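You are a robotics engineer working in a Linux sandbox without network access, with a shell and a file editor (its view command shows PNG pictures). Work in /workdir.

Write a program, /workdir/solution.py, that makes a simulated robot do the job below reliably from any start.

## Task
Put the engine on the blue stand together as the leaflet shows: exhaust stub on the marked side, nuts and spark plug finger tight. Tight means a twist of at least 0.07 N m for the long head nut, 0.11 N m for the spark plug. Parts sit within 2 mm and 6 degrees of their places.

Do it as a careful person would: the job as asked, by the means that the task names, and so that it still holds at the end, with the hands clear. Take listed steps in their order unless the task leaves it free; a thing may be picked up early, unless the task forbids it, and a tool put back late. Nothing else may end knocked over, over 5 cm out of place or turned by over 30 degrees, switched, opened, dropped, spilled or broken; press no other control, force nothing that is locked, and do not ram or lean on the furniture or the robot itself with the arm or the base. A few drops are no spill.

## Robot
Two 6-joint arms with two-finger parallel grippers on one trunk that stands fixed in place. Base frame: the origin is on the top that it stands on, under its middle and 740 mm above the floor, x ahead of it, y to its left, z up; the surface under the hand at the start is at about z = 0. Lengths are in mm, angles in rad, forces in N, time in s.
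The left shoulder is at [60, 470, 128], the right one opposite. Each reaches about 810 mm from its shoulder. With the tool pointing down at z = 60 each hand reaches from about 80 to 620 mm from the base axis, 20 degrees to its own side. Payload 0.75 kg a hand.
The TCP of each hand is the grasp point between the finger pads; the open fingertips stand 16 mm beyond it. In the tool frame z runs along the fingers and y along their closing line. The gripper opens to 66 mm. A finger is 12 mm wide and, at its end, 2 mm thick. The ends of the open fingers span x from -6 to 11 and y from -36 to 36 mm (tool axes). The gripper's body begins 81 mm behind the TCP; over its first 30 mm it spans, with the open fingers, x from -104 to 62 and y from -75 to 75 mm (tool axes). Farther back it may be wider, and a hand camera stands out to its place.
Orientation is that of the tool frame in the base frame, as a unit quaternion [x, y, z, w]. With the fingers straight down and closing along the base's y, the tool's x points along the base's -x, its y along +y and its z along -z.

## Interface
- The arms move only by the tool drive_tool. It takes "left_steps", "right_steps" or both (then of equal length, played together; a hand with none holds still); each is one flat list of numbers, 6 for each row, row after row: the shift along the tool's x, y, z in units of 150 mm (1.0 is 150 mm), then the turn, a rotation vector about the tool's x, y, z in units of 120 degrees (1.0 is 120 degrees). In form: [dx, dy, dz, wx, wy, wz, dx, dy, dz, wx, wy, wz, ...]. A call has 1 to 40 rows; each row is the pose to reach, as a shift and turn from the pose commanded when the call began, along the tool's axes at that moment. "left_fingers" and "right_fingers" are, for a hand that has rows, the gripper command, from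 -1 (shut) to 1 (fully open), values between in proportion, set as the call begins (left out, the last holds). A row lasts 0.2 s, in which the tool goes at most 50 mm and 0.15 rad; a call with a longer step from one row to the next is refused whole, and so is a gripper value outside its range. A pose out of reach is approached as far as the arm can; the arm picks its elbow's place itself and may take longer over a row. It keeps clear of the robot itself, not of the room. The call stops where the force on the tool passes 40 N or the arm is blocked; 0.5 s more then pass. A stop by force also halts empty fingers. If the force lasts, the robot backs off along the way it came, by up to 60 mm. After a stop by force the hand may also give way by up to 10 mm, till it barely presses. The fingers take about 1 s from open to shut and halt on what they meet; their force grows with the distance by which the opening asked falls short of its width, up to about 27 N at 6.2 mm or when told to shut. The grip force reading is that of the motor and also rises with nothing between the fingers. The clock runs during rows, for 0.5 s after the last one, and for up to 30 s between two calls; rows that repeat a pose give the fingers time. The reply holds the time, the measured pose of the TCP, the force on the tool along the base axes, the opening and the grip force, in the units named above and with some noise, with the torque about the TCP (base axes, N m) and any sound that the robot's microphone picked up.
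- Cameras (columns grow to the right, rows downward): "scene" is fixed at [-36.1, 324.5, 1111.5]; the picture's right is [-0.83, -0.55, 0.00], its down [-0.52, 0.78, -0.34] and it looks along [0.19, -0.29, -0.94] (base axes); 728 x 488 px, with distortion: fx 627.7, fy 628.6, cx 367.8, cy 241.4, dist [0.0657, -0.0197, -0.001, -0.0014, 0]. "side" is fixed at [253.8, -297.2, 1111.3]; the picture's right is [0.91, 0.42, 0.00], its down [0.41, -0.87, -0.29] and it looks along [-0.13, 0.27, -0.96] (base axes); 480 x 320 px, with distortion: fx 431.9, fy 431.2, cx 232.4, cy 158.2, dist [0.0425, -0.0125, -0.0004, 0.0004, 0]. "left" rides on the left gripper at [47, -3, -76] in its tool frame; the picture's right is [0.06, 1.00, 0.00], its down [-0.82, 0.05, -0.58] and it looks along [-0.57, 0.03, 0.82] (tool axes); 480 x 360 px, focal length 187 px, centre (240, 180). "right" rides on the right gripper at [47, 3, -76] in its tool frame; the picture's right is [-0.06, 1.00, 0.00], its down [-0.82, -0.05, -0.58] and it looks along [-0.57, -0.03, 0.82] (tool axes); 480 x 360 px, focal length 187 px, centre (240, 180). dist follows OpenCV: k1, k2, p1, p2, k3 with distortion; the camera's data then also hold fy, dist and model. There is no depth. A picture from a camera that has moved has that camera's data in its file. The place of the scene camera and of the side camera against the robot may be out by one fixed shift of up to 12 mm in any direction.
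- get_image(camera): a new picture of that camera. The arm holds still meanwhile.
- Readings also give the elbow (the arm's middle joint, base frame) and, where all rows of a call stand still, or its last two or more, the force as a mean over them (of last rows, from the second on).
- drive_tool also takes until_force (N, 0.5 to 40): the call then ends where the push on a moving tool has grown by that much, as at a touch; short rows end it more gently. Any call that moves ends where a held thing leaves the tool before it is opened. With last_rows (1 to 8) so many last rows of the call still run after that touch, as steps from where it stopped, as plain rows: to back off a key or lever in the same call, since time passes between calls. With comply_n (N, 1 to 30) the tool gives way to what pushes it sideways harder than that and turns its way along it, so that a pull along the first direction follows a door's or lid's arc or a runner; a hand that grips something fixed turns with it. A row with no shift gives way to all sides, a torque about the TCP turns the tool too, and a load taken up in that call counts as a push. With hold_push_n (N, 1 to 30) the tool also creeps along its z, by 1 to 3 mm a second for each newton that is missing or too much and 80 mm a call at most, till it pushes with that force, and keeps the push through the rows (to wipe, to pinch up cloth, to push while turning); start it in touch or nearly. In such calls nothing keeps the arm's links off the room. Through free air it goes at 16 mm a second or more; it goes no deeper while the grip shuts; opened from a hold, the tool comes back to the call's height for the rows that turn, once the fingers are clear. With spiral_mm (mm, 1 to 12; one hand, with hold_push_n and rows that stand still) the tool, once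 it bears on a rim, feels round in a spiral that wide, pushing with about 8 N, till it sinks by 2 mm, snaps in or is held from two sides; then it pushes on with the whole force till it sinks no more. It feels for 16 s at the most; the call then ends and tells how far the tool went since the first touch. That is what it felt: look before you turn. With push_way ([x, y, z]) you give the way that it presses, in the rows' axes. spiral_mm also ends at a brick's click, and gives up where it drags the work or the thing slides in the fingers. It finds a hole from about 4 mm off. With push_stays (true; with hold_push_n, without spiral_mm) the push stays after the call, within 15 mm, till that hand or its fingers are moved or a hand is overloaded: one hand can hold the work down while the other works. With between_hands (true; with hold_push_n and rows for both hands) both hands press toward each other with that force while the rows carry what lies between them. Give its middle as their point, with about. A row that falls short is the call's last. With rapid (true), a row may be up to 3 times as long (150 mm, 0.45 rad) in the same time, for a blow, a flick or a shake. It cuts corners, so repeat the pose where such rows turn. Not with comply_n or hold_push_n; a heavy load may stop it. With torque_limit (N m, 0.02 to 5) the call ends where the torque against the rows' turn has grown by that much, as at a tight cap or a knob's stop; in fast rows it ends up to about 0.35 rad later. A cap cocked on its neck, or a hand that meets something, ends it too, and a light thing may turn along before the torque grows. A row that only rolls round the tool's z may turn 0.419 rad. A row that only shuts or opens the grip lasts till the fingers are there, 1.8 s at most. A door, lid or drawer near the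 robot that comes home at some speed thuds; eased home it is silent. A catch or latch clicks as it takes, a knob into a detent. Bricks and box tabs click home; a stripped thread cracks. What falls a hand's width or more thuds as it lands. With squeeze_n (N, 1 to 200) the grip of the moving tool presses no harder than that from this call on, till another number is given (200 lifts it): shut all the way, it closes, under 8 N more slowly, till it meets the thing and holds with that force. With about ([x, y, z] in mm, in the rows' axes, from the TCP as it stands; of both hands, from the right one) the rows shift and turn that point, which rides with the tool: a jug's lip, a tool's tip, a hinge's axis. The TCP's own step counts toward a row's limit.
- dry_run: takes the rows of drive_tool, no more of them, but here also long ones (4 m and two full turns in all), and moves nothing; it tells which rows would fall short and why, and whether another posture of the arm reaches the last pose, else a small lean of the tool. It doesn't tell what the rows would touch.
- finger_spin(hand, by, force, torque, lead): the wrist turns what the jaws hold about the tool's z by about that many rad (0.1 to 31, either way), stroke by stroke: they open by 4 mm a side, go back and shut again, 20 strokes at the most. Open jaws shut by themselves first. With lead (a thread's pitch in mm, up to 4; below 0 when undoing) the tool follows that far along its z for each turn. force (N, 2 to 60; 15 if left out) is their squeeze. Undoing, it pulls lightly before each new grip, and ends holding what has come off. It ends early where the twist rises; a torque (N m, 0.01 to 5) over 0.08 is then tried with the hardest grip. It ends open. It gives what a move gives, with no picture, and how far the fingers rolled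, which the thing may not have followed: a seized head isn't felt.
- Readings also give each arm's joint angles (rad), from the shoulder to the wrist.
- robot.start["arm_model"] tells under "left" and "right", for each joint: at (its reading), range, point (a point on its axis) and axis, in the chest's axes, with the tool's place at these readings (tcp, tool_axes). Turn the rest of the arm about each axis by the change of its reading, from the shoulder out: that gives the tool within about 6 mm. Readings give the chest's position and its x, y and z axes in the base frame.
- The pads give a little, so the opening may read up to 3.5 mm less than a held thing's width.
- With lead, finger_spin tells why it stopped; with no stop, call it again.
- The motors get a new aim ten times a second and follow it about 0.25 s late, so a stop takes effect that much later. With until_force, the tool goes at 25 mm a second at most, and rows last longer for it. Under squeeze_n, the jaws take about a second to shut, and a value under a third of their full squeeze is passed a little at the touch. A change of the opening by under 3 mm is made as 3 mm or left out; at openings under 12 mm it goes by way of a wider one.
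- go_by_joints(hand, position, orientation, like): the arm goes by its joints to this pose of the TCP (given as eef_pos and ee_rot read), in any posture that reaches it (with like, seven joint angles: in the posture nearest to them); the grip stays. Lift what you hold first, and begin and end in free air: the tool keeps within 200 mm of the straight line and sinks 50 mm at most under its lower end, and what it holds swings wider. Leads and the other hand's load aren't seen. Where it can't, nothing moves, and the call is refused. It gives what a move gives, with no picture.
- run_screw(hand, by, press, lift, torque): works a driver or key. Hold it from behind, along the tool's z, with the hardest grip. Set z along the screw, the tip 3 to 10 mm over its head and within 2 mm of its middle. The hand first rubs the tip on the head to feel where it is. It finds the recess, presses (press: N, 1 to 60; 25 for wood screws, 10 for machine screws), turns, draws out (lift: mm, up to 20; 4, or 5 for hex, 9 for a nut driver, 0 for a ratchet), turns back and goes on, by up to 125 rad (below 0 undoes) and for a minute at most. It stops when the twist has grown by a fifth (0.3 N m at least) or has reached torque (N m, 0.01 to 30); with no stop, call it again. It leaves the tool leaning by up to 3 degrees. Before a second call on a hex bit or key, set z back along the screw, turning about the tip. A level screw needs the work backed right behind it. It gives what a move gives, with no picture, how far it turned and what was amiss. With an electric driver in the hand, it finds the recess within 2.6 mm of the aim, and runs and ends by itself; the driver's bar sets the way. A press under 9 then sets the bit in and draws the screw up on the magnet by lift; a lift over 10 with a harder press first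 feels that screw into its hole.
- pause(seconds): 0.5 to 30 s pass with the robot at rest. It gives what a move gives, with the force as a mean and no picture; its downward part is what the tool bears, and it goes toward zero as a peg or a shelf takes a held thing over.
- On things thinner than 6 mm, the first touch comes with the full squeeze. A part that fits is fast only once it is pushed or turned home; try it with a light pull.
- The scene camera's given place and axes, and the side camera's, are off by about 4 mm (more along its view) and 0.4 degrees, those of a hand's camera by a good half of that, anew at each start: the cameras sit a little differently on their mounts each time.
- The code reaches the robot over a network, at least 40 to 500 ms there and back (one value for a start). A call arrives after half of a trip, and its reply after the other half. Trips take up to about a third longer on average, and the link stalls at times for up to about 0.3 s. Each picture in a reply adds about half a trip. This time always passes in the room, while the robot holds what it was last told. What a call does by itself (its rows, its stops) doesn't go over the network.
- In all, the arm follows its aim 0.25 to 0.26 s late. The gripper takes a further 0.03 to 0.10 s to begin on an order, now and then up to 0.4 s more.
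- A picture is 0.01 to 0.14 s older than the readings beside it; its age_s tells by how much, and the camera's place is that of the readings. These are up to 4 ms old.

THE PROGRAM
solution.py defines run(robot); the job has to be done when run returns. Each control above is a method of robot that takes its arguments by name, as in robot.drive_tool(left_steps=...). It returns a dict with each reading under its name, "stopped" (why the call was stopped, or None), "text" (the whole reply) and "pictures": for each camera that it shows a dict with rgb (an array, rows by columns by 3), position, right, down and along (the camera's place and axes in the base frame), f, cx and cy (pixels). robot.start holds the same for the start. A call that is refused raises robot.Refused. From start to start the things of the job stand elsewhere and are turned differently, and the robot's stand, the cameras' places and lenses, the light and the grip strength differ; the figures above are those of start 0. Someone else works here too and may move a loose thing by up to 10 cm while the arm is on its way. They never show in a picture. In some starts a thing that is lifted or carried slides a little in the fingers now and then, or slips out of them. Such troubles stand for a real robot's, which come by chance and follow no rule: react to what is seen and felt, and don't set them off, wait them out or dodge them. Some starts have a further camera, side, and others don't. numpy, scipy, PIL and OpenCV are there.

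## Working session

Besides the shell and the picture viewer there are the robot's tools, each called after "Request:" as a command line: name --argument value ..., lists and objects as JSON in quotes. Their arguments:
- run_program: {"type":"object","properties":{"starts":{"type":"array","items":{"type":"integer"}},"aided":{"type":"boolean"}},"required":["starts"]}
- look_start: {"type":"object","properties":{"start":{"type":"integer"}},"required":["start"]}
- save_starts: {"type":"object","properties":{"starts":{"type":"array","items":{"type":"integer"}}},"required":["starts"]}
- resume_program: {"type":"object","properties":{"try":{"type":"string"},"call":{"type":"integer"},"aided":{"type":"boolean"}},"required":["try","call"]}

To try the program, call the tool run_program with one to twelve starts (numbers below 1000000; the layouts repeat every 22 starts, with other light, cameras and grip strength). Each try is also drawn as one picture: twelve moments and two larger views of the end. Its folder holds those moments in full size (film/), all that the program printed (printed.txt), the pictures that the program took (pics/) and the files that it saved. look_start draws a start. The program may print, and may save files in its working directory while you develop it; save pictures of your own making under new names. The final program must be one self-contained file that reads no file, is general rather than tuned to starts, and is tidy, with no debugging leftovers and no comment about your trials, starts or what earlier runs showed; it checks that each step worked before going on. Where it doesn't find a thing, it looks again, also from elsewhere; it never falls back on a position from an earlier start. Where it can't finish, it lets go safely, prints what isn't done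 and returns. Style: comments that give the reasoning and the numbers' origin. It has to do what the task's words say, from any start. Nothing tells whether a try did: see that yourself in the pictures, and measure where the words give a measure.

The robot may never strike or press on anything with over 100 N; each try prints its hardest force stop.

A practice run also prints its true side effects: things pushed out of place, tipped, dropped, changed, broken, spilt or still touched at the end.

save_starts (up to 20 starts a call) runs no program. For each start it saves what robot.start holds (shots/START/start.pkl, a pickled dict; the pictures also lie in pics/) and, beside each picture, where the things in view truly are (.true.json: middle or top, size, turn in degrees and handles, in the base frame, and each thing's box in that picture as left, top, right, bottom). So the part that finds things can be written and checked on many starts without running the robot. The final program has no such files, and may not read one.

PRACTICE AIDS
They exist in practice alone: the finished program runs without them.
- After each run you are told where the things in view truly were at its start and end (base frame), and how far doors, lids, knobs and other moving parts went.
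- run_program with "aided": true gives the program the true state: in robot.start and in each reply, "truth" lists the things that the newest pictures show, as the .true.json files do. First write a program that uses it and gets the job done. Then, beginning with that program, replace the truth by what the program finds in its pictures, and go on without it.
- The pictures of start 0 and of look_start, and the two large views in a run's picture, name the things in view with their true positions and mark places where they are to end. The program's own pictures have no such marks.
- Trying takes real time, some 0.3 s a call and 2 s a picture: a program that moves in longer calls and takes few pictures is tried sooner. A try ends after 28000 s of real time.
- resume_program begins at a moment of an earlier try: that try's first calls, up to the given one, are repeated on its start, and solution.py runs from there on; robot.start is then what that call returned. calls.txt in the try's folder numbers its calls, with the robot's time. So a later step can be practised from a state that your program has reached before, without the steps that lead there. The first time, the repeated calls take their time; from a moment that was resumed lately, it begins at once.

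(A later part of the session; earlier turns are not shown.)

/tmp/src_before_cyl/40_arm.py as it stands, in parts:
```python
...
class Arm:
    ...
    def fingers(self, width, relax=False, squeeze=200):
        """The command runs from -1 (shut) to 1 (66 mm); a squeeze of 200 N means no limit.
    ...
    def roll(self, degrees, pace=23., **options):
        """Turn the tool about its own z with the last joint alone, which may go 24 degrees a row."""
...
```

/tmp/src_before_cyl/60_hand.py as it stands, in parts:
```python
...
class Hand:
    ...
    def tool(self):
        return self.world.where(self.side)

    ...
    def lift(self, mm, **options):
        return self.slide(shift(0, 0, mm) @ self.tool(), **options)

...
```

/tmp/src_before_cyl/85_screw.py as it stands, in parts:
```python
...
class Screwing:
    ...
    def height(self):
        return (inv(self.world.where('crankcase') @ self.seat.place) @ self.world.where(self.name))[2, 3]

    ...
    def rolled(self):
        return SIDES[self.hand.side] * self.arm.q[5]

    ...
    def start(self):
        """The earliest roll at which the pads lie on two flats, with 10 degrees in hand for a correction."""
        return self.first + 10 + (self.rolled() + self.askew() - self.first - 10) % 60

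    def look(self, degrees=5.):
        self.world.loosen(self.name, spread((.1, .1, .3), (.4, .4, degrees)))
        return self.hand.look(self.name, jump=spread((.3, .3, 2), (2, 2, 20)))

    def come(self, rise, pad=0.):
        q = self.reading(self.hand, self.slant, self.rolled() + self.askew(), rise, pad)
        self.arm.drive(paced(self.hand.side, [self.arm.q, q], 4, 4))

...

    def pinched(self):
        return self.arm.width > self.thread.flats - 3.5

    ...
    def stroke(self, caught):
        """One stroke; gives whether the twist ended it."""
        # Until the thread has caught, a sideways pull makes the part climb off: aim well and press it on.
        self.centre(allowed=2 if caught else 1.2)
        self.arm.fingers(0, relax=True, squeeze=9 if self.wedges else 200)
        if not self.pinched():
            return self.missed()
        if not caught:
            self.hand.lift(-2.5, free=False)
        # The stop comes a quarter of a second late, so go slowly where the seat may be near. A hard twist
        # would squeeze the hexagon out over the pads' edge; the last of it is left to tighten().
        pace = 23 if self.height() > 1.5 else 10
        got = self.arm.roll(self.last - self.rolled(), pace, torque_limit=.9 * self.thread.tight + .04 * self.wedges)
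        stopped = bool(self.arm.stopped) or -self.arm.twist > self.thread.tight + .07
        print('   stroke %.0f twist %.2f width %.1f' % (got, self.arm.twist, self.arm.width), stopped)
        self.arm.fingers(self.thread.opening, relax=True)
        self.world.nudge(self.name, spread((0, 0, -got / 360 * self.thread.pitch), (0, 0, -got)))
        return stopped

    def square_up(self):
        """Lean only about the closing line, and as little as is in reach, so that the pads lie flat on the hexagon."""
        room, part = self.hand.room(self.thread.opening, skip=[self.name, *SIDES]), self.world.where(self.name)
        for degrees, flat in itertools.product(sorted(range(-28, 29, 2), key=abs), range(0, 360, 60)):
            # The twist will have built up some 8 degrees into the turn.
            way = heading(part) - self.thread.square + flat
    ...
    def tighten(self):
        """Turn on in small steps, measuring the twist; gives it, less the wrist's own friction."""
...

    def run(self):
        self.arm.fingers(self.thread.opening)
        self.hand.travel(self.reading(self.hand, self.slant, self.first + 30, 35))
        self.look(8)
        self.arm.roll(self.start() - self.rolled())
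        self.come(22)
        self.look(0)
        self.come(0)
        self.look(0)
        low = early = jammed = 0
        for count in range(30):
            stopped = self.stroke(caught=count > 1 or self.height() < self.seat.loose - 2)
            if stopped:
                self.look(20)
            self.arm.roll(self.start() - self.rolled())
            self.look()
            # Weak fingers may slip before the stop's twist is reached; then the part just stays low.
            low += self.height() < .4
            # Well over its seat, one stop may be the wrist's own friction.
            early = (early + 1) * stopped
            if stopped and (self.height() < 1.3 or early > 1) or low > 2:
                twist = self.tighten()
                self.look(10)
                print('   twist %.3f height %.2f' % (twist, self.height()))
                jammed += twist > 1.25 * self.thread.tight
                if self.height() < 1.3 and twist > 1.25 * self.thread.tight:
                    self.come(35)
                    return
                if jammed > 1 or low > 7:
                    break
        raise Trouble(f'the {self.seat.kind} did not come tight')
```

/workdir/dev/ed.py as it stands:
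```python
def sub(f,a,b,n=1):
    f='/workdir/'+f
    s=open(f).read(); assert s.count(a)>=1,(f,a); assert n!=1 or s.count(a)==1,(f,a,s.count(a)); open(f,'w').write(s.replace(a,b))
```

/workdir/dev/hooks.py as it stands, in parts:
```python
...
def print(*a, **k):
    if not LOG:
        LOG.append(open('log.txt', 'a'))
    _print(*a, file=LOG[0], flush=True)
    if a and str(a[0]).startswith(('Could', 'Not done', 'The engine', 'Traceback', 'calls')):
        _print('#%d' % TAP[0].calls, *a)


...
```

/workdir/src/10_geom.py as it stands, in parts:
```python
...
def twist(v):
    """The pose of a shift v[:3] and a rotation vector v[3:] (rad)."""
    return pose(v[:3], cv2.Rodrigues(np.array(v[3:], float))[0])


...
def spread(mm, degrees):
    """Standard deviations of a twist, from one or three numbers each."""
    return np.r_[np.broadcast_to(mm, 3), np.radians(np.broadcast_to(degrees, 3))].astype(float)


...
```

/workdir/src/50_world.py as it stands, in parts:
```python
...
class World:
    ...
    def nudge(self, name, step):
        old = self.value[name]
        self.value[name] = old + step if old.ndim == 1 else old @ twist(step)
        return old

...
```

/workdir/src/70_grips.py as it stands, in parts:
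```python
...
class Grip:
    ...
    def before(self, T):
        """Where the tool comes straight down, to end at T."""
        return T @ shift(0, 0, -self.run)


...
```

```bash
cd /workdir; cat > /tmp/e.py <<'EOF'
from ed import sub
f='src/85_screw.py'
sub(f, """        pace = 23 if self.height() > 1.5 else 10
""", """        pace, before = 23 if self.height() > 1.5 else 10, self.hand.tool()
""")
sub(f, """        self.world.nudge(self.name, spread((0, 0, -got / 360 * self.thread.pitch), (0, 0, -got)))
        return stopped
""", """        self.world.nudge(self.name, spread((0, 0, -got / 360 * self.thread.pitch), (0, 0, -got)))
        if math.dist(before[:2, 3], self.hand.tool()[:2, 3]) > 3.5:
            # The fingers have ridden off the hexagon by more than their room, and would strike it on the way back.
            self.hand.lift(25, free=False)
            self.approach(20)
            return True
        return stopped
""")
sub(f, """    def pinched(self):
""", """    def approach(self, degrees):
        \"\"\"From over the part, whose turn is known to within so many degrees, down round its hexagon.\"\"\"
        self.look(degrees)
        self.arm.roll(self.start() - self.rolled())
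        for rise in (22, 0):
            self.come(rise)
            self.look(0)

    def pinched(self):
""")
sub(f, """        self.look(8)
        self.arm.roll(self.start() - self.rolled())
        self.come(22)
        self.look(0)
        self.come(0)
        self.look(0)
        low = early""", """        self.approach(8)
        low = early""")
sub(f, """                twist = self.tighten()
                self.look(10)
                print('   twist %.3f height %.2f' % (twist, self.height()))
""", """                twist = self.finish()
""")
sub(f, """    def run(self):
        self.arm.fingers(self.thread.opening)
""", """    def finish(self):
        \"\"\"Tighten again while the part drags but lacks a safe margin; gives the hardest twist.\"\"\"
        twists = []
        for _ in range(4):
            twists.append(self.tighten())
            self.look(10)
            print('   twist %.3f height %.2f' % (twists[-1], self.height()))
            if not .3 < twists[-1] / self.thread.tight < 1.5:
                break
        return max(twists)

    def run(self):
        self.arm.fingers(self.thread.opening)
""")
EOF
PYTHONPATH=dev python3 /tmp/e.py; cat src/10_geom.py src/20_shape.py src/25_parts.py
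```

```text
import collections
import contextlib
import copy
import dataclasses
import functools
import itertools
import math
import numpy as np
import cv2
from scipy.spatial import ConvexHull, cKDTree
from scipy.spatial.transform import Rotation

# ------------------------------------------------------------------ poses
# A pose is a 4 x 4 matrix; lengths are in mm, angles in degrees unless a
# name or a comment says rad.


def pose(p=(0, 0, 0), R=None):
    T = np.eye(4)
    T[:3, 3] = p
    if R is not None:
        T[:3, :3] = R
    return T


def shift(x=0., y=0., z=0.):
    return pose((x, y, z))


def turn(axis, degrees):
    c, s = math.cos(math.radians(degrees)), math.sin(math.radians(degrees))
    i, j = {'x': (1, 2), 'y': (2, 0), 'z': (0, 1)}[axis]
    T = np.eye(4)
    T[i, i], T[i, j], T[j, i], T[j, j] = c, -s, s, c
    return T


def inv(T):
    return pose(-T[:3, :3].T @ T[:3, 3], T[:3, :3].T)


def apply(T, points):
    return np.asarray(points, float) @ T[:3, :3].T + T[:3, 3]


def twist(v):
    """The pose of a shift v[:3] and a rotation vector v[3:] (rad)."""
    return pose(v[:3], cv2.Rodrigues(np.array(v[3:], float))[0])


def untwist(T):
    return np.r_[T[:3, 3], Rotation.from_matrix(T[:3, :3]).as_rotvec()]


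def gap(A, B):
    """Distance and angle between two poses."""
    v = untwist(inv(A) @ B)
    return np.linalg.norm(v[:3]), math.degrees(np.linalg.norm(v[3:]))


def heading(T):
    return math.degrees(math.atan2(T[1, 0] - T[0, 1], T[0, 0] + T[1, 1]))


def lean(T):
    return math.degrees(math.acos(min(1., T[2, 2])))


def upright(x, y, z=0., yaw=0.):
    return shift(x, y, z) @ turn('z', yaw)


def wrap(angle, period=360.):
    return (angle + period / 2) % period - period / 2


def spread(mm, degrees):
    """Standard deviations of a twist, from one or three numbers each."""
    return np.r_[np.broadcast_to(mm, 3), np.radians(np.broadcast_to(degrees, 3))].astype(float)


def scatter(sigma, frame):
    """A spread that holds in the given frame, as the columns of its twists in the frame's parent."""
    R, A = frame[:3, :3], np.zeros((6, 6))
    A[:3, :3], A[3:, 3:], A[:3, 3:] = R, R, np.cross(frame[:3, 3], R.T).T
    return A * sigma


def level_spread(T, mm, degrees):
    """The spread of a thing at T that may slide and turn on a level top, in its own frame."""
    return scatter(spread((mm, mm, 0), (0, 0, degrees)), pose(R=T[:3, :3].T))


# ------------------------------------------------------------------ shapes

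class Shape:
    """A thing as its visible edges, a few convex solids, and points on their skin.

    An edge point has a place, a direction and a sign: +1 where the picture is
    brighter to the left of the direction (seen from above), -1 where darker,
    0 where that depends on the light. The side of a rod is given by
    the rod's axis and a signed radius, since it moves with the viewpoint.
    """

    def __init__(self, pitch=2.5, brass=False):
        self.pitch, self.brass = pitch, brass
        self.edges = np.zeros((0, 9))
        self.solids = []
        self.skin = np.zeros((0, 3))

    def _add(self, P, D, radius=0., sign=0, weight=1.):
        D = np.broadcast_to(D, P.shape)
        rest = np.tile([radius, sign, weight], (len(P), 1))
        self.edges = np.vstack([self.edges, np.c_[P, D / np.linalg.norm(D, axis=1)[:, None], rest]])

    def _steps(self, length, least=2):
        n = max(least, int(round(length / self.pitch)))
        return (np.arange(n) + .5) / n

    def line(self, a, b, **kind):
        a, b = np.array(a, float), np.array(b, float)
        self._add(a + np.outer(self._steps(np.linalg.norm(b - a)), b - a), b - a, **kind)

    def circle(self, x, y, z, r, start=0, end=360, **kind):
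        span = math.radians(end - start)
        a = math.radians(start) + span * self._steps(span * r, int(span * 2.6))
        self._add(np.c_[x + r * np.cos(a), y + r * np.sin(a), z + 0 * a],
                  np.c_[-np.sin(a), np.cos(a), 0 * a], **kind)

    def outline(self, hx, hy, r, z, x=0., y=0., **kind):
        """A level rectangle of half sizes hx, hy with corners of radius r."""
        for k, (sx, sy) in enumerate(((1, 1), (-1, 1), (-1, -1), (1, -1))):
            if r > 0:
                self.circle(x + sx * (hx - r), y + sy * (hy - r), z, r, 90 * k, 90 * k + 90, **kind)
        for s in (1, -1):
            self.line((x + s * hx, y - s * (hy - r), z), (x + s * hx, y + s * (hy - r), z), **kind)
            self.line((x + s * (hx - r), y + s * hy, z), (x - s * (hx - r), y + s * hy, z), **kind)

    def rod(self, x, y, r, z0, z1, solid=True, **kind):
        for s in (1, -1):
            self.line((x, y, z0), (x, y, z1), radius=s * r, **kind)
        if solid:
            self.block(r, r, r, z0, z1, x, y)

    def block(self, hx, hy, r, z0, z1, x=0., y=0., place=np.eye(4)):
        """A solid with the plan of outline(), as planes n.p + d <= 0."""
        a = np.radians(np.arange(0, 360, 22.5 if r else 90))
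        nx, ny = np.cos(a), np.sin(a)
        reach = abs(nx) * (hx - r) + abs(ny) * (hy - r) + r * .985 + nx * x + ny * y
        planes = np.vstack([np.c_[nx, ny, 0 * a, -reach], [0, 0, 1, -z1], [0, 0, -1, z0]])
        self.solids.append(planes @ inv(place))
        corners = [(x + sx * (hx - r) + r * c, y + sy * (hy - r) + r * s)
                   for sx, sy in ((1, 1), (-1, 1), (-1, -1), (1, -1)) for c, s in ((sx, 0), (0, sy))]
        posts = [np.linspace((*c, z0), (*c, z1), 2 + int((z1 - z0) / 15)) for c in set(corners)]
        self.skin = np.vstack([self.skin, apply(place, np.vstack(posts))])

    def hull(self, corners):
        """A convex solid from its corners."""
        corners = np.array(corners, float)
        hull = ConvexHull(corners)
        self.solids.append(np.unique(hull.equations.round(4), axis=0))
        seams = {tuple(sorted(face[[k, k - 1]])) for face in hull.simplices for k in range(3)}
        points = [np.linspace(corners[i], corners[j], 2 + int(math.dist(corners[i], corners[j]) / 15)) for i, j in seams]
        self.skin = np.vstack([self.skin, np.unique(np.vstack(points).round(1), axis=0)])

    def join(self, other, T=np.eye(4)):
        e = other.edges.copy()
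        e[:, :3], e[:, 3:6] = apply(T, e[:, :3]), e[:, 3:6] @ T[:3, :3].T
        self.edges = np.vstack([self.edges, e])
        self.solids += other.placed(T)
        self.skin = np.vstack([self.skin, apply(T, other.skin)])
        return self

    def thinned(self, most):
        """The same with fewer edge points."""
        thin = Shape(brass=self.brass).join(self)
        thin.edges = self.edges[::1 + len(self.edges) // most]
        return thin

    def placed(self, T):
        back = inv(T)
        return [planes @ back for planes in self.solids]


def depth(rays, solids, margin=0.):
    """How many times its length each ray from the origin runs till it meets one of the solids, each shrunk by margin."""
    out = np.full(len(rays), np.inf)
    for planes in solids:
        rate, at_eye = rays @ planes[:, :3].T, planes[:, 3] + margin
        cross = -at_eye / np.where(abs(rate) < 1e-9, 1e-9, rate)
        enter = np.where(rate <= -1e-9, cross, 0).max(1)
        leave = np.where(rate > -1e-9, cross, np.inf).min(1)
        out = np.where(enter < np.minimum(leave, out), enter, out)
    return out


def hidden(points, solids, margin=.3):
    """Which points (camera frame) lie behind one of the solids."""
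    return depth(points, solids, margin) < 1


def stacked(solids):
    """Solids as one array, filled up with copies of their first planes."""
    most = max(map(len, solids))
    return np.array([np.vstack([p, np.repeat(p[:1], most - len(p), 0)]) for p in solids], np.float32)


def distance(points, solids):
    """From the nearest point to the nearest of the stacked solids; never overrated, below 0 inside."""
    if not len(points) or not len(solids):
        return math.inf
    return float((solids @ np.c_[points, np.ones(len(points))].T.astype(np.float32)).max(1).min())


# ------------------------------------------------------------------ the parts
# All sizes were measured by fitting these outlines to close pictures of the parts.
# Every loose part has its origin in the middle of its underside.

STUDS = [(24, 24), (-24, -24), (-24, 24), (24, -24)]
DOWEL_STUDS = [(-24, 24), (24, -24)]      # the two with a counterbore (leaflet, step 2)
DECK = 119.                               # height of the crankcase's deck above the bench
STUD_TOP = 102.8                          # above the deck, like all heights on the engine
CYLINDER_HEIGHT, HEAD_HEIGHT = 78., 22.
SPIGOT = 11.                              # the cylinder's collar below its flange sinks into the crankcase
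STUB = shift(0, 0, 25) @ turn('x', 90)    # the exhaust stub's axis (z) in the cylinder


def crankcase_shape():
    """Origin in the middle of the deck; x points away from the marked side, y to the flywheel."""
    s = Shape(2.5)
    s.outline(36, 34, 8.2, 0)
    s.block(36, 34, 8.2, -40, 0)
    s.circle(0, 0, 0, 23.5, sign=-1)
    for x, y in STUDS:
        s.rod(x, y, 3.2, 1, 84.2)
        s.rod(x, y, 3.45, 84.2, STUD_TOP - 2, weight=2)
        s.circle(x, y, 84.2, 3.45)
        s.circle(x, y, STUD_TOP, 2.2)
        s.block(2.2, 2.2, 2.2, 84, STUD_TOP, x, y)
    for x, y in DOWEL_STUDS:
        s.circle(x, y, 0, 6.55, sign=-1)
    s.rod(0, 0, 20, 14.8, 50.5)
    s.circle(0, 0, 52.7, 18)
    s.circle(0, 0, 14.8, 20)
    s.block(18, 18, 18, 15, 52.7)
    s.outline(85, 75, 0, 5 - DECK, x=25, weight=.4)
    s.block(85, 75, 0, -DECK, 5 - DECK, x=25)
    s.block(50, 50, 50, -36, 52, place=shift(0, 0, -60) @ turn('x', 90))
    s.block(45, 45, 45, -70, -40, place=shift(0, 0, -60) @ turn('x', 90))
    s.block(45, 44, 8, -DECK, -35, x=58)
    return s


def trim_shape():
    """What looks like brass on the crankcase: the flywheel and the yellow mark."""
    s = Shape()
    s.block(45, 45, 45, -70, -40, place=shift(0, 0, -60) @ turn('x', 90))
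    s.block(1, 24, 0, -18, -6, x=-36)
    return s


def card_shape():
    """A gasket as one solid."""
    s = Shape()
    s.block(32, 32, 8, 0, 1)
    return s


def gasket_shape(bore, hole):
    s = Shape(2)
    s.outline(32, 32, 7.7, .5)
    s.circle(0, 0, .5, bore)
    for x, y in STUDS:
        s.circle(x, y, .5, hole)
    # It hides next to nothing, so it needs no solid, but it mustn't be carried into a stud.
    rim = s.edges[np.hypot(*s.edges[:, :2].T) > 31.9, :3][::2] * (1, 1, 0)
    rim = rim[np.maximum(abs(rim).max(1) - 31.9, np.hypot(*rim[:, :2].T) - 40.5) > 0]
    s.skin = np.linspace(rim, rim * bore / np.linalg.norm(rim, axis=1)[:, None], 3).reshape(-1, 3)
    return s


def cylinder_shape():
    s = Shape(2)
    top = CYLINDER_HEIGHT
    s.outline(35, 46, 14.5, top)
    s.circle(0, 0, top, 20, sign=-1)
    for x, y in STUDS:
        s.circle(x, y, top, 4.35, sign=-1, weight=2)
        s.circle(x, y, SPIGOT, 4.35, sign=1)
    s.circle(0, 0, 0, 20, sign=1)
    # The fins repeat every 7 mm and would match at the wrong level, so only the flange is drawn below.
    s.block(35, 46, 14.5, 33, top)
    s.outline(33, 33, 8, SPIGOT, weight=.5)
    s.block(33, 33, 8, SPIGOT, SPIGOT + 6)
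    s.block(28, 28, 8, SPIGOT, 33)
    s.block(22.2, 22.2, 22.2, 0, SPIGOT)
    s.block(9.5, 9.5, 9.5, 28, 56, place=STUB)
    return s


def tumbled_shape():
    """The cylinder with all that shows of it from the side or from below: seven fins, flange, spigot and stub."""
    s, stub = Shape(2).join(cylinder_shape()), Shape(1.5)
    s.edges = s.edges[s.edges[:, 2] == CYLINDER_HEIGHT]
    for z in range(33, 76, 7):
        s.outline(35, 46, 14.5, z, sign=1, weight=.3)
    for z in range(33, 69, 7):
        s.outline(35, 46, 14.5, z + 2.7, sign=-1, weight=.3)
    s.outline(33, 33, 8, SPIGOT)
    s.outline(33, 33, 8, SPIGOT + 6.5, weight=.5)
    for x, y in STUDS:
        s.circle(x, y, SPIGOT, 4.35, sign=1, weight=2)
    s.rod(0, 0, 22.2, 1.6, SPIGOT, solid=False)
    s.circle(0, 0, 1.6, 22.2)
    s.circle(0, 0, SPIGOT, 22.2, sign=1)
    stub.rod(0, 0, 10, 34, 56, solid=False)
    stub.circle(0, 0, 56, 10)
    stub.circle(0, 0, 56, 7.1, sign=-1, weight=2)
    return s.join(stub, shift(0, 0, -1.5) @ STUB)


def stub_shape():
    """The end of the exhaust stub, which stands out from under the cylinder's fins."""
    s = Shape(1.5)
    s.circle(0, 0, 56, 9.5)
    s.rod(0, 0, 9.5, 40, 56)
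    return s


def head_shape():
    s = Shape(2)
    top = HEAD_HEIGHT
    for x, y, hole, boss in [(0, 0, 6.95, 12.6)] + [(x, y, 3.95, 8.55) for x, y in STUDS]:
        s.circle(x, y, top, hole, sign=-1, weight=2)
        s.circle(x, y, top, boss, sign=1, weight=2)
        s.circle(x, y, 0, hole, sign=1, weight=2)
        s.block(boss, boss, boss, 8, top, x, y)
    for k in range(-4, 5):
        half = 35.4 if abs(k) == 4 else 44.8
        s.outline(1.03, half, 0, top - .7, x=8.3 * k, sign=1, weight=.4)
        s.block(1.03, half, 0, 8, top - .7, x=8.3 * k)
    s.outline(35, 46, 14.4, 8.25, weight=.5)
    s.block(35, 46, 14.4, 0, 8.25)
    return s


def add_hexagon(s, flats, z0, z1):
    """A hexagonal prism with two of its flats facing x."""
    a = np.radians(30 + 60 * np.arange(7))
    corners = np.c_[np.cos(a), np.sin(a)] * flats / math.sqrt(3)
    for p, q in zip(corners[:-1], corners[1:]):
        s.line((*p, z1), (*q, z1))
        s.line((*p, z0), (*q, z0))
        s.line((*p, z0), (*p, z1))
    s.hull([(*p, z) for p in corners[:6] for z in (z0, z1)])


def nut_shape():
    s = Shape(1.2, brass=True)
    add_hexagon(s, 11, 0, 19.5)
    s.circle(0, 0, 19.5, 3.4, sign=-1, weight=2)
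    return s


def dowel_shape():
    s = Shape(1.2, brass=True)
    s.rod(0, 0, 4.7, 0, 15)
    s.circle(0, 0, 0, 4.7)
    s.circle(0, 0, 15, 4.7)
    s.circle(0, 0, 15, 3.5, sign=-1)
    return s


def washer_shape():
    s = Shape(1.2)
    s.circle(0, 0, 2, 7.05)
    s.circle(0, 0, 2, 3.7)
    s.block(7, 7, 7, .3, 2)
    return s


def plug_shape():
    s = Shape(1.5)
    s.circle(0, 0, 2.6, 7)
    s.rod(0, 0, 7, 2.6, 11)
    s.block(9.3, 9.3, 9.3, 12.4, 20.7)
    add_hexagon(s, 20.6, 20.7, 31.3)
    s.circle(0, 0, 31.3, 8.7)
    s.block(6.5, 6.5, 6.5, 31.3, 36)
    s.rod(0, 0, 6.1, 36, 46)
    s.rod(0, 0, 5.5, 46, 59.5)
    s.circle(0, 0, 62.3, 2.4)
    s.rod(0, 0, 2.4, 62.3, 66)
    s.block(2.4, 2.4, 2.4, 66, 72.4)
    s.circle(0, 0, 72.4, 2, weight=2)
    return s


def board_shape():
    """The bare parts board with its washer posts and the plug's socket."""
    s = Shape(3)
    s.outline(102, 80, 0, 12, sign=1)
    s.block(102, 80, 0, 0, 12)
    for x in (-75, -25, 25, 75):
        s.rod(x, -5, 5.5, 12, 21)
    s.rod(60, -55, 13.9, 12, 28.4)
    s.circle(60, -55, 12, 13.9)
    s.circle(60, -55, 28.4, 13.9)
    return s


def rest_shape():
    s = Shape(4)
    s.outline(100, 42, 0, 12, sign=1, weight=.7)
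    s.block(100, 42, 0, 0, 12)
    for x, y in itertools.product((-52, 52), (-28, 28)):
        s.block(20, 3, 0, 12, 20.7, x, y)
    return s


def leaflet_shape():
    """A tent of card that faces its own -y."""
    s = Shape(8)
    face = [(-210, -96.5, 0), (210, -96.5, 0), (210, 0, 265), (-210, 0, 265)]
    for k, weight in enumerate((2, 1, .3, 1)):
        s.line(face[k], face[(k + 1) % 4], sign=1, weight=weight)
    s.hull(face + [(-210, 96.5, 0), (210, 96.5, 0)])
    return s


@functools.lru_cache(maxsize=None)
def gripper_shape(width):
    """In the tool frame. The fingers' edges were fitted to the hand cameras' pictures at many widths."""
    s = Shape(2.5)
    for side in (1, -1):
        def at(points):
            return [(x, side * (y + width / 2), z) for x, y, z in points]
        s.line(*at([(8.9, -.1, 16.1), (.3, -.1, 16)]), sign=-side)
        s.line(*at([(-1.5, 0, 14.4), (-22.6, 5.9, -43.6)]), sign=-side)
        s.line(*at([(8.7, 2.3, 16), (16.2, 18.2, -21)]), sign=side)
        waist = [(-14.4, 3.7, -21), (15.5, 3.7, -21), (16, 17.8, -21), (-14.4, 17.8, -21)]
        s.hull(at([(9.2, 0, 15.8), (-.9, 0, 15.8), (8.4, 1.9, 15.8), (-.9, 1.9, 15.8)] + waist))
        s.hull(at(waist + [(x, y, z) for x, z in ((27, -45), (-24, -50), (22, -81), (-22, -81)) for y in (6.5, 24)]))
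    s.block(24, 75, 0, -112, -81)                     # rail
    s.block(32, 32, 0, -230, -112)                    # motor and wrist
    s.hull([(x, y, z) for x, z in ((-24, -115), (-24, -150), (-103, -100), (-114, -126), (-75, -150)) for y in (-23, 23)])  # bracket
    return s


def camera_shape():
    """The hand camera's housing; apart from the gripper, since it mustn't hide its own view."""
    s = Shape()
    s.hull([(x, y, z) for x, z in ((40, -76), (62, -72), (62, -105), (24, -105), (24, -90)) for y in (-14, 14)])
    return s


@functools.lru_cache(maxsize=None)
def robot_shape():
    """The mast and the arms' feet, in the base frame."""
    s = Shape()
    s.block(48, 48, 48, 0, 60)
    s.block(24, 24, 24, 60, 560)
    for y in (470, -470):
        s.block(105, 105, 70, 0, 25, 60, y)
        s.block(55, 55, 40, 25, 175, 60, y)
    return s


SHAPES = {'crankcase': crankcase_shape(), 'board': board_shape(), 'rest': rest_shape(), 'leaflet': leaflet_shape(),
          'dowel': dowel_shape(), 'base gasket': gasket_shape(24.1, 5.45), 'cylinder': cylinder_shape(),
          'head gasket': gasket_shape(20.5, 4.2), 'head': head_shape(), 'washer': washer_shape(),
          'nut': nut_shape(), 'plug': plug_shape(), 'stub': stub_shape()}
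TUMBLED = {'cylinder': tumbled_shape(), 'head': SHAPES['head']}

# Where the small parts wait on the board and the gaskets on their rest.
ON_BOARD = ([('dowel', upright(x, -55, 12)) for x in (-75, -25)]
            + [('washer', upright(x, -5, 21.2)) for x in (-75, -25, 25, 75)]
            + [('nut', upright(x, 45, 12)) for x in (-75, -25, 25, 75)]
            + [('plug', upright(60, -55, 16))])
ON_REST = [('base gasket', upright(-52, 0, 21)), ('head gasket', upright(52, 0, 21))]

PAINT = {'dowel': 'brass', 'nut': 'brass', 'base gasket': 'green', 'head gasket': 'copper',
         'cylinder': 'grey', 'head': 'grey', 'washer': 'black', 'plug': 'grey'}
# The ways in which each part can come to rest on a level, upright first; gaskets and washers only lie flat.
LYING, FLIPPED = turn('y', 90), turn('y', 180)
RESTING = {'dowel': [np.eye(4), LYING], 'nut': [np.eye(4), LYING], 'plug': [LYING @ turn('z', 30)],
           'cylinder': [np.eye(4), LYING, turn('y', -90), turn('x', -90), turn('x', 90), FLIPPED],
           'head': [np.eye(4), LYING, turn('x', 90), FLIPPED]}


@functools.lru_cache(maxsize=None)
def body(part):
    """Points all through a part, their middle, and the part's radius."""
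    shape = SHAPES[part]
    points, low, high = shape.skin, shape.skin.min(0), shape.skin.max(0)
    if shape.solids:
        grid = np.array(list(itertools.product(*np.linspace(low, high, 10).T)))
        points = np.array([point for point in grid if distance([point], stacked(shape.solids)) < .4])
    return points, (low + high) / 2, float(np.linalg.norm(high - low) / 2)
```

```bash
cd /workdir; cat src/30_view.py
```

```text
# ------------------------------------------------------------------ pictures

# Hues (see View.hues) as measured in pictures: the bench's, and from there those of the paints and metals.
# Board and rest differ from the bench by 0.06 at most.
WOOD = (.22, .19)
PAINTS = {'wood': (0, 0), 'grey': (-.21, -.17), 'brass': (-.05, .35), 'green': (-.6, .05), 'copper': (.24, .23), 'blue': (-.6, -.55)}


def sample(image, uv):
    uv = uv.astype(np.float32)
    return cv2.remap(image, uv[..., 0], uv[..., 1], cv2.INTER_LINEAR, borderMode=cv2.BORDER_REPLICATE)


class View:
    """One picture, and the fitting of shapes to its edges."""

    def __init__(self, picture):
        self.rgb = picture['rgb']
        self.focal = np.array([picture['f'], picture.get('fy', picture['f'])], float)
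        self.centre = np.array([picture['cx'], picture['cy']], float) - .5
        self.dist = np.array(picture.get('dist', np.zeros(5)), float)
        axes = np.array([picture[k] for k in ('right', 'down', 'along')], float).T
        self.place = pose(picture['position'], Rotation.from_matrix(axes).as_matrix())
        # Dividing by the picture's mean level makes the edge thresholds hold in any light.
        self.image = cv2.GaussianBlur(self.rgb.astype(np.float32), (0, 0), .6)
        self.image *= 100 / max(30., float(np.mean(self.image)))
        self.size, self.far = np.array(self.rgb.shape[1::-1]), {}

    def hues(self):
        """The logarithms of red over green and of green over blue, which shade doesn't change."""
        level = np.log(cv2.GaussianBlur(self.rgb.astype(np.float32), (0, 0), .8) + 8)
        return level[..., 0] - level[..., 1], level[..., 1] - level[..., 2]

    def brass(self):
        """1 on brass and right beside it, 0 elsewhere. This measure reads 0.45 on nuts and dowels, 0.13 on the wood."""
        red, yellow = self.hues
        return cv2.dilate(np.clip((yellow - .5 * abs(red) - .13) / .11, 0, 1), np.ones((5, 5)))

    def paints(self):
        """For each paint, the pixels that are nearest to it in hue. The wood in the picture tells the colour cast."""
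        hues = np.dstack(self.hues)
        wood = np.median(np.vstack([WOOD, hues[np.linalg.norm(hues - WOOD, axis=2) < .12]]), 0)
        nearest = np.linalg.norm(hues[:, :, None] - wood - list(PAINTS.values()), axis=3).argmin(2)
        paints, level = {paint: nearest == k for k, paint in enumerate(PAINTS)}, self.image.mean(2)
        # A thin black thing takes on the hue of what lies round it, but is far darker.
        return {**paints, 'black': paints['grey'] | (level < .5 * cv2.morphologyEx(level, cv2.MORPH_CLOSE, np.ones((9, 9))))}

    def unpainted(self, paint):
        """How many pixels each one lies from the nearest of that paint."""
        if paint not in self.far:
            self.far[paint] = cv2.distanceTransform((~self.paints[paint]).astype(np.uint8), cv2.DIST_L2, 3)
        return self.far[paint]

    def shown(self, points, covers):
        """Which points (camera frame) the picture should show."""
        uv = self.project(points)
        return (points[:, 2] > 15) & (uv > 0).all(1) & (uv < self.size - 1).all(1) & ~hidden(points, covers, -.5)

    def rays(self, uv):
        """Through these pixels, each 1 mm deep."""
        lens = np.c_[np.vstack([np.diag(self.focal), (0, 0)]), (*self.centre, 1)]
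        return np.c_[cv2.undistortPoints(np.array(uv, float)[:, None], lens, self.dist)[:, 0], np.ones(len(uv))]

    def project(self, points):
        xy = points[:, :2] / np.maximum(points[:, 2:], 1.)
        if self.dist.any():
            k1, k2, p1, p2, k3 = self.dist
            x, y = xy.T
            r2 = np.minimum(x * x + y * y, 1.5)
            k = 1 + r2 * (k1 + r2 * (k2 + r2 * k3))
            xy = np.c_[x * k + 2 * p1 * x * y + p2 * (r2 + 2 * x * x),
                       y * k + p1 * (r2 + 2 * y * y) + 2 * p2 * x * y]
        return xy * self.focal + self.centre

    def sight(self, shape, T, covers=(), border=3):
        """The edge points of a shape at T (camera frame) that should show."""
        e = shape.edges
        P = e[:, :3].copy()
        rods = e[:, 6] != 0
        axis, r = e[rods, 3:6], e[rods, 6:7]
        aside = np.cross(axis, inv(T)[:3, 3] - P[rods])
        far = np.linalg.norm(aside, axis=1, keepdims=True)
        cos = np.minimum(abs(r) / far, 1.)
        P[rods] += (abs(r) * cos * np.cross(aside, axis) + r * np.sqrt(1 - cos ** 2) * aside) / far
        X = apply(T, P)
        uv = self.project(X)
        along = self.project(X + .05 * e[:, 3:6] @ T[:3, :3].T) - uv
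        # An edge that runs toward the camera has no direction in the picture.
        length = np.linalg.norm(along, axis=1)
        true_length = length * X[:, 2] / (.05 * self.focal[0])
        keep = (X[:, 2] > 15) & (uv > border).all(1) & (uv < self.size - 1 - border).all(1) & (true_length > .15)
        # Covers are taken a little too large, but what lies right on one still shows.
        nearer = X[keep] * (1 - 2 / X[keep, 2:])
        keep[keep] = ~hidden(X[keep], shape.placed(T)) & ~hidden(nearer, covers, -.7)
        normal = np.c_[along[keep, 1], -along[keep, 0]] / length[keep, None]
        return P[keep], uv[keep], normal, e[keep, 7], e[keep, 8] * np.minimum(1., true_length[keep])

    def _strength(self, uv, normal, sign, offsets):
        """How sharply the colour changes across each edge, at offsets along its normal."""
        line = uv[:, None] + normal[:, None] * np.r_[offsets[0] - .5, offsets, offsets[-1] + .5][None, :, None]
        side = (normal[:, ::-1] * [-1, 1])[:, None]
        profile = sum(sample(self.image, line + k * side) for k in (-1, 0, 1)) / 3
        step = profile[:, 2:] - profile[:, :-2]
        grey = step.mean(2)
        colour = np.linalg.norm(step - grey[..., None], axis=2)
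        grey = np.where(grey * sign[:, None] < 0, 0, grey)
        return np.sqrt(grey ** 2 + 2 * colour ** 2)

    def match(self, uv, normal, sign, reach, brass):
        """Offset of the likeliest edge from each point, and how much it is worth (0 to 1)."""
        offsets = np.arange(-math.ceil(2 * reach) - 1, math.ceil(2 * reach) + 2) / 2
        g = self._strength(uv, normal, sign, offsets)
        mid = g[:, 1:-1]
        peak = (mid >= g[:, :-2]) & (mid > g[:, 2:])
        if brass:
            peak = peak * sample(self.brass, uv[:, None] + normal[:, None] * offsets[None, 1:-1, None])
        merit = peak * mid / (mid + 12) * np.exp(-(offsets[1:-1] / reach) ** 2)
        k, i = merit.argmax(1) + 1, np.arange(len(g))
        a, b, c = g[i, k - 1], g[i, k], g[i, k + 1]
        offset = offsets[k] + .25 * np.clip((a - c) / np.minimum(a - 2 * b + c, -1e-6), -1, 1)
        return offset, peak[i, k - 1] * b ** 2 / (b ** 2 + 25)

    def refine(self, shape, T, prior, root, covers=(), reaches=(3, 3, 2, 2, 1.5, 1.5)):
        """Fit T to the edges, held near prior.

        root @ untwist(inv(prior) @ T) is the departure in standard deviations.
        Gives the pose, the share of edge points that were found, and the
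        information matrix of a twist in the shape's frame.
        """
        share, info = 0., root.T @ root
        for reach in reaches:
            P, uv, normal, sign, weight = self.sight(shape, T, covers)
            if len(P) < 8:
                return T, 0., info
            offset, worth = self.match(uv, normal, sign, reach, shape.brass)
            J = np.stack([((self.project(apply(T @ twist(d), P)) - uv) * normal).sum(1) / 1e-4
                          for d in np.eye(6) * 1e-4], 1)
            away, step = root @ untwist(inv(prior) @ T), np.zeros(6)
            for _ in range(4):
                miss = offset - J @ step
                # 1 px for each point: neighbours err alike, so they don't average down fully.
                w = weight * worth / (1 + (miss / (.3 * reach)) ** 2) ** 2
                info = J.T @ (w[:, None] * J) + root.T @ root
                step = np.linalg.solve(info, J.T @ (w * offset) - root.T @ away)
            T = T @ twist(step)
            share = float((weight * worth * np.exp(-(miss / .8) ** 2)).sum() / weight.sum())
        return T, share, info

    def slopes(self):
        """For 16 directions, a map (0 to 1) of edges that get brighter that way; then 8 for either way."""
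        gx, gy = (cv2.Sobel(self.image, cv2.CV_32F, *d, scale=.125) for d in ((1, 0), (0, 1)))
        mx, my = gx.mean(2), gy.mean(2)
        cx, cy = gx - mx[..., None], gy - my[..., None]
        total = mx ** 2 + my ** 2 + 2 * (cx ** 2 + cy ** 2).sum(2) + 1e-6
        maps = []
        for a in np.arange(16) * math.pi / 8:
            c, s = math.cos(a), math.sin(a)
            part = np.maximum(mx * c + my * s, 0) ** 2 + 2 * ((cx * c + cy * s) ** 2).sum(2)
            maps.append((part / total) ** 3 * part / (part + 40))
        maps += [np.maximum(maps[k], maps[k + 8]) for k in range(8)]
        # Taking off the local mean keeps busy places from matching everything.
        return [cv2.GaussianBlur(m, (0, 0), .8) - .7 * cv2.GaussianBlur(m, (0, 0), 5) for m in maps]

    def rough(self):
        """The same view for a coarse search: each edge counts within 2 px of its place."""
        view = copy.copy(self)
        view.slopes = [cv2.dilate(layer, np.ones((5, 5))) for layer in self.slopes]
        return view

    def search(self, shape, T, reach, covers=(), most=350):
        """Slide the shape's outline up to reach px over the picture: best score and slide."""
        P, uv, normal, sign, weight = self.sight(shape, T, covers, border=-reach // 2)
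        if len(P) < 8:
            return -1., np.zeros(2)
        pick = np.linspace(0, len(P) - 1, min(most, len(P))).astype(int)
        angle = np.round(np.arctan2(normal[:, 1], normal[:, 0]) * 8 / math.pi).astype(int)
        layer = np.where(sign == 0, 16 + angle % 8, (angle + 8 * (sign < 0)) % 16)
        n = 2 * reach + 1
        total = np.zeros((n, n), np.float32)
        for i in pick:
            u, v = np.round(uv[i]).astype(int) - reach
            window = np.s_[max(v, 0):max(v + n, 0), max(u, 0):max(u + n, 0)]
            patch = self.slopes[layer[i]][window] * (self.brass[window] if shape.brass else 1)
            total[max(-v, 0):max(-v, 0) + patch.shape[0], max(-u, 0):max(-u, 0) + patch.shape[1]] += weight[i] * patch
        v, u = np.unravel_index(total.argmax(), total.shape)
        return float(total[v, u] / weight[pick].sum()), np.array([u - reach, v - reach])

    def find(self, shape, prior, cov, covers):
        """As refine(), but first searching as far as cov lets the shape stray in the picture."""
        root = np.linalg.cholesky(np.linalg.inv(cov)).T
        P, uv = self.sight(shape, prior, covers, border=-30)[:2]
        if len(P) < 8:
            return prior, 0., root.T @ root
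        ways = np.linalg.inv(root)
        moves = np.stack([self.project(apply(prior @ twist(way * 1e-3), P)) - uv for way in ways.T], 2) / 1e-3
        stray = math.sqrt((moves ** 2).sum() / len(P) / 2)
        starts = [prior]
        if stray > 1.2:
            # search() covers slides; the three strongest other changes of the outline are tried in steps of 2 px.
            slide = np.linalg.pinv(moves.mean(0))
            warps = (moves - moves.mean(0)) @ (np.eye(6) - slide @ moves.mean(0))
            _, sizes, axes = np.linalg.svd(warps.reshape(-1, 6) / math.sqrt(len(P)), full_matrices=False)
            counts = np.minimum((4, 2, 1), np.round(2.2 * sizes[:3] / 2)).astype(int)
            tries = []
            for amounts in itertools.product(*(np.arange(-n, n + 1) * 2.2 / (n + .5) for n in counts)):
                step = amounts @ axes[:3]
                score, by = self.search(shape, prior @ twist(ways @ step), int(min(60, 3 + 3 * stray)), covers)
                tries.append((score, step + slide @ by))
            for _, step in sorted(tries, key=lambda t: -t[0])[:4]:
                for _ in range(2):
                    step = step + slide @ self.search(shape, prior @ twist(ways @ step), 5, covers)[1]
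                starts.append(prior @ twist(ways @ step))
        reaches = (4, 3, 3, 2, 2, 1.5, 1.5) if stray > 1.2 else (3, 2, 2, 1.5, 1.5)
        fits = [self.refine(shape, T, prior, root, covers, reaches) for T in starts]
        # A fit that lies many standard deviations off has to be that much clearer to count.
        fits = [(T, share - .003 * np.sum((root @ untwist(inv(prior) @ T)) ** 2), info) for T, share, info in fits]
        return max(fits, key=lambda fit: fit[1])

    def on_level(self, place, uv, z):
        """Where the ray through a pixel meets the level z, for the camera at place."""
        ray = place[:3, :3] @ np.r_[(uv - self.centre) / self.focal, 1]
        return place[:3, 3] + ray * (z - place[2, 3]) / min(ray[2], -1e-3)

    def sweep(self, place, shape, z, yaws, area, covers):
        """The likeliest poses, best first, of a shape that stands on the level z within area (x, y ranges)."""
        back, middle, sparse = inv(place), shape.edges[:, :3].mean(0), shape.thinned(260)
        radius = np.linalg.norm(shape.edges[:, :2] - middle[:2], axis=1).mean()

        def slid(T, reach, covers=()):
            score, by = self.search(sparse, back @ T, reach, covers)
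            uv = self.project(apply(back @ T, [middle]))[0]
            return score, pose(self.on_level(place, uv + by, z + middle[2]) - self.on_level(place, uv, z + middle[2])) @ T

        tries = []
        for uv in itertools.product(*(range(0, n + 30, 60) for n in self.size)):
            spot = self.on_level(place, np.array(uv), z + middle[2])
            if all(lo - 50 < v < hi + 50 for v, (lo, hi) in zip(spot, area)):
                # Neighbouring turns differ by about 4 px at the outline.
                step = np.clip(math.degrees(4 * apply(back, spot)[2] / self.focal[0] / radius), 3, 15)
                for yaw in np.arange(*yaws, step):
                    tries.append((*slid(upright(*spot[:2], z, yaw) @ shift(*-middle[:2]), 32), step))
        found = []
        for _, T, step in sorted(tries, key=lambda t: -t[0])[:14]:
            turns = [T @ shift(*middle) @ turn('z', step * k / 4) @ shift(*-middle) for k in range(-2, 3)]
            T = back @ max((slid(t, 6) for t in turns), key=lambda t: t[0])[1]
            # The whole shape counts, so that a scrap of it in view can't pass for a find.
            T, share, _ = self.refine(shape, T, T, np.diag(1 / spread((10, 10, 3), (.3, .3, 5))), covers)
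            seen = len(self.sight(shape, T, covers)[0]) / max(1, len(self.sight(shape, T, border=-10000)[0]))
            found.append((share * min(1., .3 + seen), place @ T))
        return sorted(found, key=lambda f: -f[0])
```

```bash
cd /workdir; cat dev/chaos.py dev/chaos1.py; cat dev/off3.py; grep -n "print(" src/*.py | cut -c1-110
```

```text
# ---- self-made drops, to practise the recovery
import re
START = int(re.search(r'start(\d+)', os.getcwd()).group(1))
CAP = 3600
DROPS = list(PLAN.get(START, []))
SKIP = START in PLAN
WORD = {'dowel': 'dowel sleeve', 'head': 'cylinder head', 'washer': 'head washer', 'nut': 'long head nut', 'plug': 'spark plug'}

def truth_of(name, near):
    for back, e in enumerate(TAP[0].log[::-1][:12]):
        ts = [t for t in e[3].get('truth') or [] if t['name'] == WORD.get(kind(name), kind(name))]
        if ts:
            t = min(ts, key=lambda t: math.dist(t['centre'][:2], near[:2]))
            return t['centre'], 'tilt', t['tilt'], 'yaw', t['yaw'], 'z', t.get('foot_top_z'), 'back', back

def believed(world, name):
    T = world.where(name)
    m = apply(T, body(kind(name))[1])
    return m, 'lean %.0f' % lean(T), 'truth', truth_of(name, m)

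_carry = Fitting.carry
def carry(self):
    todo = next((d for d in DROPS if d[0] == self.part), None)
    if todo and not self.stray:
        DROPS.remove(todo)
        self.rise(); self.watch(.4, 2)
        rows = self.hand.room().route(self.arm.q, self.hand.reading(self.goal(self.plan.seat.hover)))
        k = max(1, int(round(todo[1] * len(rows))))
        self.arm.drive(rows[:k])
        if len(todo) > 2:
            self.hand.slide(shift(*todo[2]) @ self.hand.tool())
        print('== chaos drop', self.name, todo, self.world.where(self.name)[:3, 3])
        self.arm.fingers(self.arm.width + 9); self.arm.fingers(0)
        JOB[0].failures[self.name] = 2
        raise Trouble('chaos')
    return _carry(self)
Fitting.carry = carry
JOB = [None]

_find = Job.find
def find(self, name):
    near = self.lost.get(name, (0, 0))
    try:
        _find(self, name)
        print('== found', name, self.world.parent[name], *believed(self.world, name), 'call', TAP[0].calls)
    except Trouble:
        for h in self.hands.values():
            h.go_home()
        TAP[0].get_image(camera='scene')
        print('== not found', name, truth_of(name, near), 'call', TAP[0].calls)
        raise
Job.find = find

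_inspect = Scout.inspect
def inspect(self, name, spot):
    r = _inspect(self, name, spot)
    print('== inspected', name, r, *(believed(self.world, name) if r else (spot, truth_of(name, spot))), 'call', TAP[0].calls)
    return r
Scout.inspect = inspect

_take = Fitting.take
def take(self):
    _take(self)
    print('== taken', self.name, 'pinch', self.pinch, *believed(self.world, self.name), 'call', TAP[0].calls)
Fitting.take = take

_lay = Fitting.lay_down
def lay_down(self):
    self.hand.snap()
    print('== risen', self.name, self.arm.width, *believed(self.world, self.name), 'call', TAP[0].calls)
    self.hand.go(self.goal(self.plan.seat.hover))
    self.hand.snap()
    print('== hovering', self.name, self.arm.width, *believed(self.world, self.name), 'call', TAP[0].calls)
    _lay(self)
Fitting.lay_down = lay_down

if SKIP:
    def screw(self, seat):
        self.tight.add(seat)
    Job.screw = screw

_work = Job.work
def work(self):
    JOB[0] = self
    if SKIP:
        last = max([i for i, step in enumerate(STEPS) if any(d[0] == step[0].kind for d in PLAN[START])], default=8)
        for i, step in enumerate(STEPS):
            for seat in step[i <= last and any(d[0] == step[0].kind for d in PLAN[START]):]:
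                self.fitted.setdefault(seat, 'phantom')
    for _ in range(6):
        _work(self)
        task = next(self.tasks(), None)
        if task is None:
            return
        what = task[2]
        part = what.kind if isinstance(what, Seat) else kind(what) if isinstance(what, str) else None
        if part not in GRIPS or part in STANDING:
            return
        seat = next(s for s in SEATS if s.kind == part and s not in self.fitted)
        name = what if isinstance(what, str) else next((n for n in self.world.things() if kind(n) == part and is_stray(self.world, n)), None)
        print('== chaos gives up', name, 'call', TAP[0].calls)
        if name is None:
            return
        self.lost.pop(name, None); self.world.forget(name); self.fitted[seat] = name
        self.failures.clear()
Job.work = work
PLAN = {
 200: [('cylinder', .3)],
 201: [('cylinder', .5)],
 202: [('cylinder', .6)],
 203: [('cylinder', .7)],
 205: [('cylinder', .8)],
 207: [('cylinder', .4)],
 209: [('cylinder', .55)],
 212: [('cylinder', .65)],
 213: [('cylinder', .45)],
 216: [('cylinder', .35)],
 217: [('cylinder', .75)],
 218: [('cylinder', .6)],
}
# blind dry run of an experiment build: off3.py START
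import os,sys
os.makedirs('/tmp/off_start%s'%sys.argv[1],exist_ok=True); os.chdir('/tmp/off_start%s'%sys.argv[1]); open('log.txt','w')
sys.path.insert(0,'/workdir/dev')
src=open('/workdir/dev/off2.py').read().split("os.makedirs")[0]
sys.argv=sys.argv[:2]; exec(src)
def inspect(self,name,spot):
    W=self.world
    if not W.known(name): W.put(name,'bench',upright(*spot),spread(1,1))
    elif lean(W.where(name))<10 and kind(name) not in STANDING: W.put(name,'bench',upright(*W.where(name)[:2,3],0,heading(W.where(name))),spread(1,1))
    return True
g['Scout'].inspect=inspect
g['run'](Fake(int(sys.argv[1])%22))
src/72_blots.py:85:    print('   reckon', 'agreed %.2f edges %.2f' % (agreed, edges))
src/72_blots.py:120:    print('   reckon', 'edges %.2f' % share, [(round(a), round(b, 2), round(lean(c))) for 
src/75_scout.py:37:            print('   spot', name, camera, round(share, 2), T[:3, 3].round(), round(heading
src/75_scout.py:132:            print('   confirm', name, base, shares, self.world.where(name)[:3, 3])
src/75_scout.py:147:                print('   stub', end, best)
src/75_scout.py:199:        print('   inspect', name, spot, len(blots), sure, T is not None and (apply(T, midd
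src/75_scout.py:234:                print('   blot', name, camera, blot.spot)
src/80_fit.py:49:            print('take miss', miss)
src/80_fit.py:113:        print('swing', least, share, lean(world.where(self.name)), lean(hand.tool() @ mount 
src/80_fit.py:127:        print('replan', untwist(inv(self.plan.hold) @ hold) / spread(1, 1), plan and plan.dr
src/80_fit.py:162:        print('wiggle', self.offset(), self.arm.force)
src/80_fit.py:171:            print('over', self.offset() - (0, 0, entry))
src/80_fit.py:180:        print('pull', before, self.height(), self.arm.force)
src/80_fit.py:193:            print('after', self.offset() - (0, 0, entry), self.arm.force)
src/80_fit.py:208:            print('lower', aim, self.offset(), self.arm.force)
src/80_fit.py:226:        print('clear', self.offset(), share)
src/85_screw.py:90:            print('   centre', miss, 'askew %.1f height %.2f' % (self.askew(), self.height(
src/85_screw.py:134:        print('   stroke %.0f twist %.2f width %.1f' % (got, self.arm.twist, self.arm.widt
src/85_screw.py:174:        print('   tighten idle %.3f' % idle, np.array(twists), self.arm.width)
src/85_screw.py:189:            print('   twist %.3f height %.2f' % (twists[-1], self.height()))
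src/90_job.py:90:        print('plan', plan.name, plan.hand.side, plan.seat.base, plan.place[:3, 3], 'lean %.0
src/90_job.py:146:        print('stance', screwing.hand.side, round(lean(screwing.slant)), screwing.first, scr
src/90_job.py:184:                print(f'Could not {words}: {trouble}.')
src/90_job.py:201:    print('Not done: ' + '; '.join(left) + '.' if left else 'The engine is together.')
```

```bash
cd /workdir; sed -i -E "s/^( +)print\(('   |'take|'swing|'replan|'wiggle|'over|'pull|'after|'lower|'clear|'plan|'stance)/\1trace(\2/" src/*.py; grep -c "trace(" src/*.py | tr '\n' ' '; grep -n "print(" src/*.py; ls -lt dev/*.py | head -40 | awk '{print $8,$9}' | tr '\n' ' '; ls runs | grep -E "^03[34]"
```

```text
src/10_geom.py:0 src/20_shape.py:0 src/25_parts.py:0 src/30_view.py:0 src/40_arm.py:0 src/50_world.py:0 src/60_hand.py:0 src/70_grips.py:0 src/72_blots.py:2 src/75_scout.py:5 src/80_fit.py:9 src/85_screw.py:4 src/90_job.py:2 src/90_job.py:184:                print(f'Could not {words}: {trouble}.')
src/90_job.py:201:    print('Not done: ' + '; '.join(left) + '.' if left else 'The engine is together.')
23:47 dev/plans2.py 23:47 dev/mk3.py 23:46 dev/mk2.py 23:43 dev/mk.py 23:41 dev/c4.py 23:40 dev/c3.py 23:39 dev/c2.py 23:39 dev/c1.py 22:26 dev/piv2.py 22:16 dev/piv.py 21:29 dev/chaos1.py 21:29 dev/chaos.py 21:23 dev/turns.py 21:14 dev/cy3.py 21:14 dev/cy7.py 21:09 dev/cy6.py 21:06 dev/cy5.py 21:06 dev/cy4.py 21:01 dev/cy2.py 21:00 dev/cy1.py 20:42 dev/off3.py 20:42 dev/g1.py 20:26 dev/insp.py 19:25 dev/blot.py 19:20 dev/lab.py 19:19 dev/paint.py 19:16 dev/hue.py 19:15 dev/last.py 19:11 dev/near.py 18:02 dev/off2.py 17:56 dev/strays.py 17:46 dev/b1.py 15:35 dev/s3.py 15:35 dev/ed.py 15:35 dev/hooks.py 15:33 dev/show.py 15:33 dev/s2.py 15:32 dev/s1.py 15:26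 dev/y13.py 15:25 dev/y12.py 033_start200
033_start201
033_start202
033_start203
033_start204
033_start205
033_start206
033_start208
033_start209
033_start210
033_start211
033_start213
034_start200
034_start201
034_start202
034_start204
034_start205
034_start206
```

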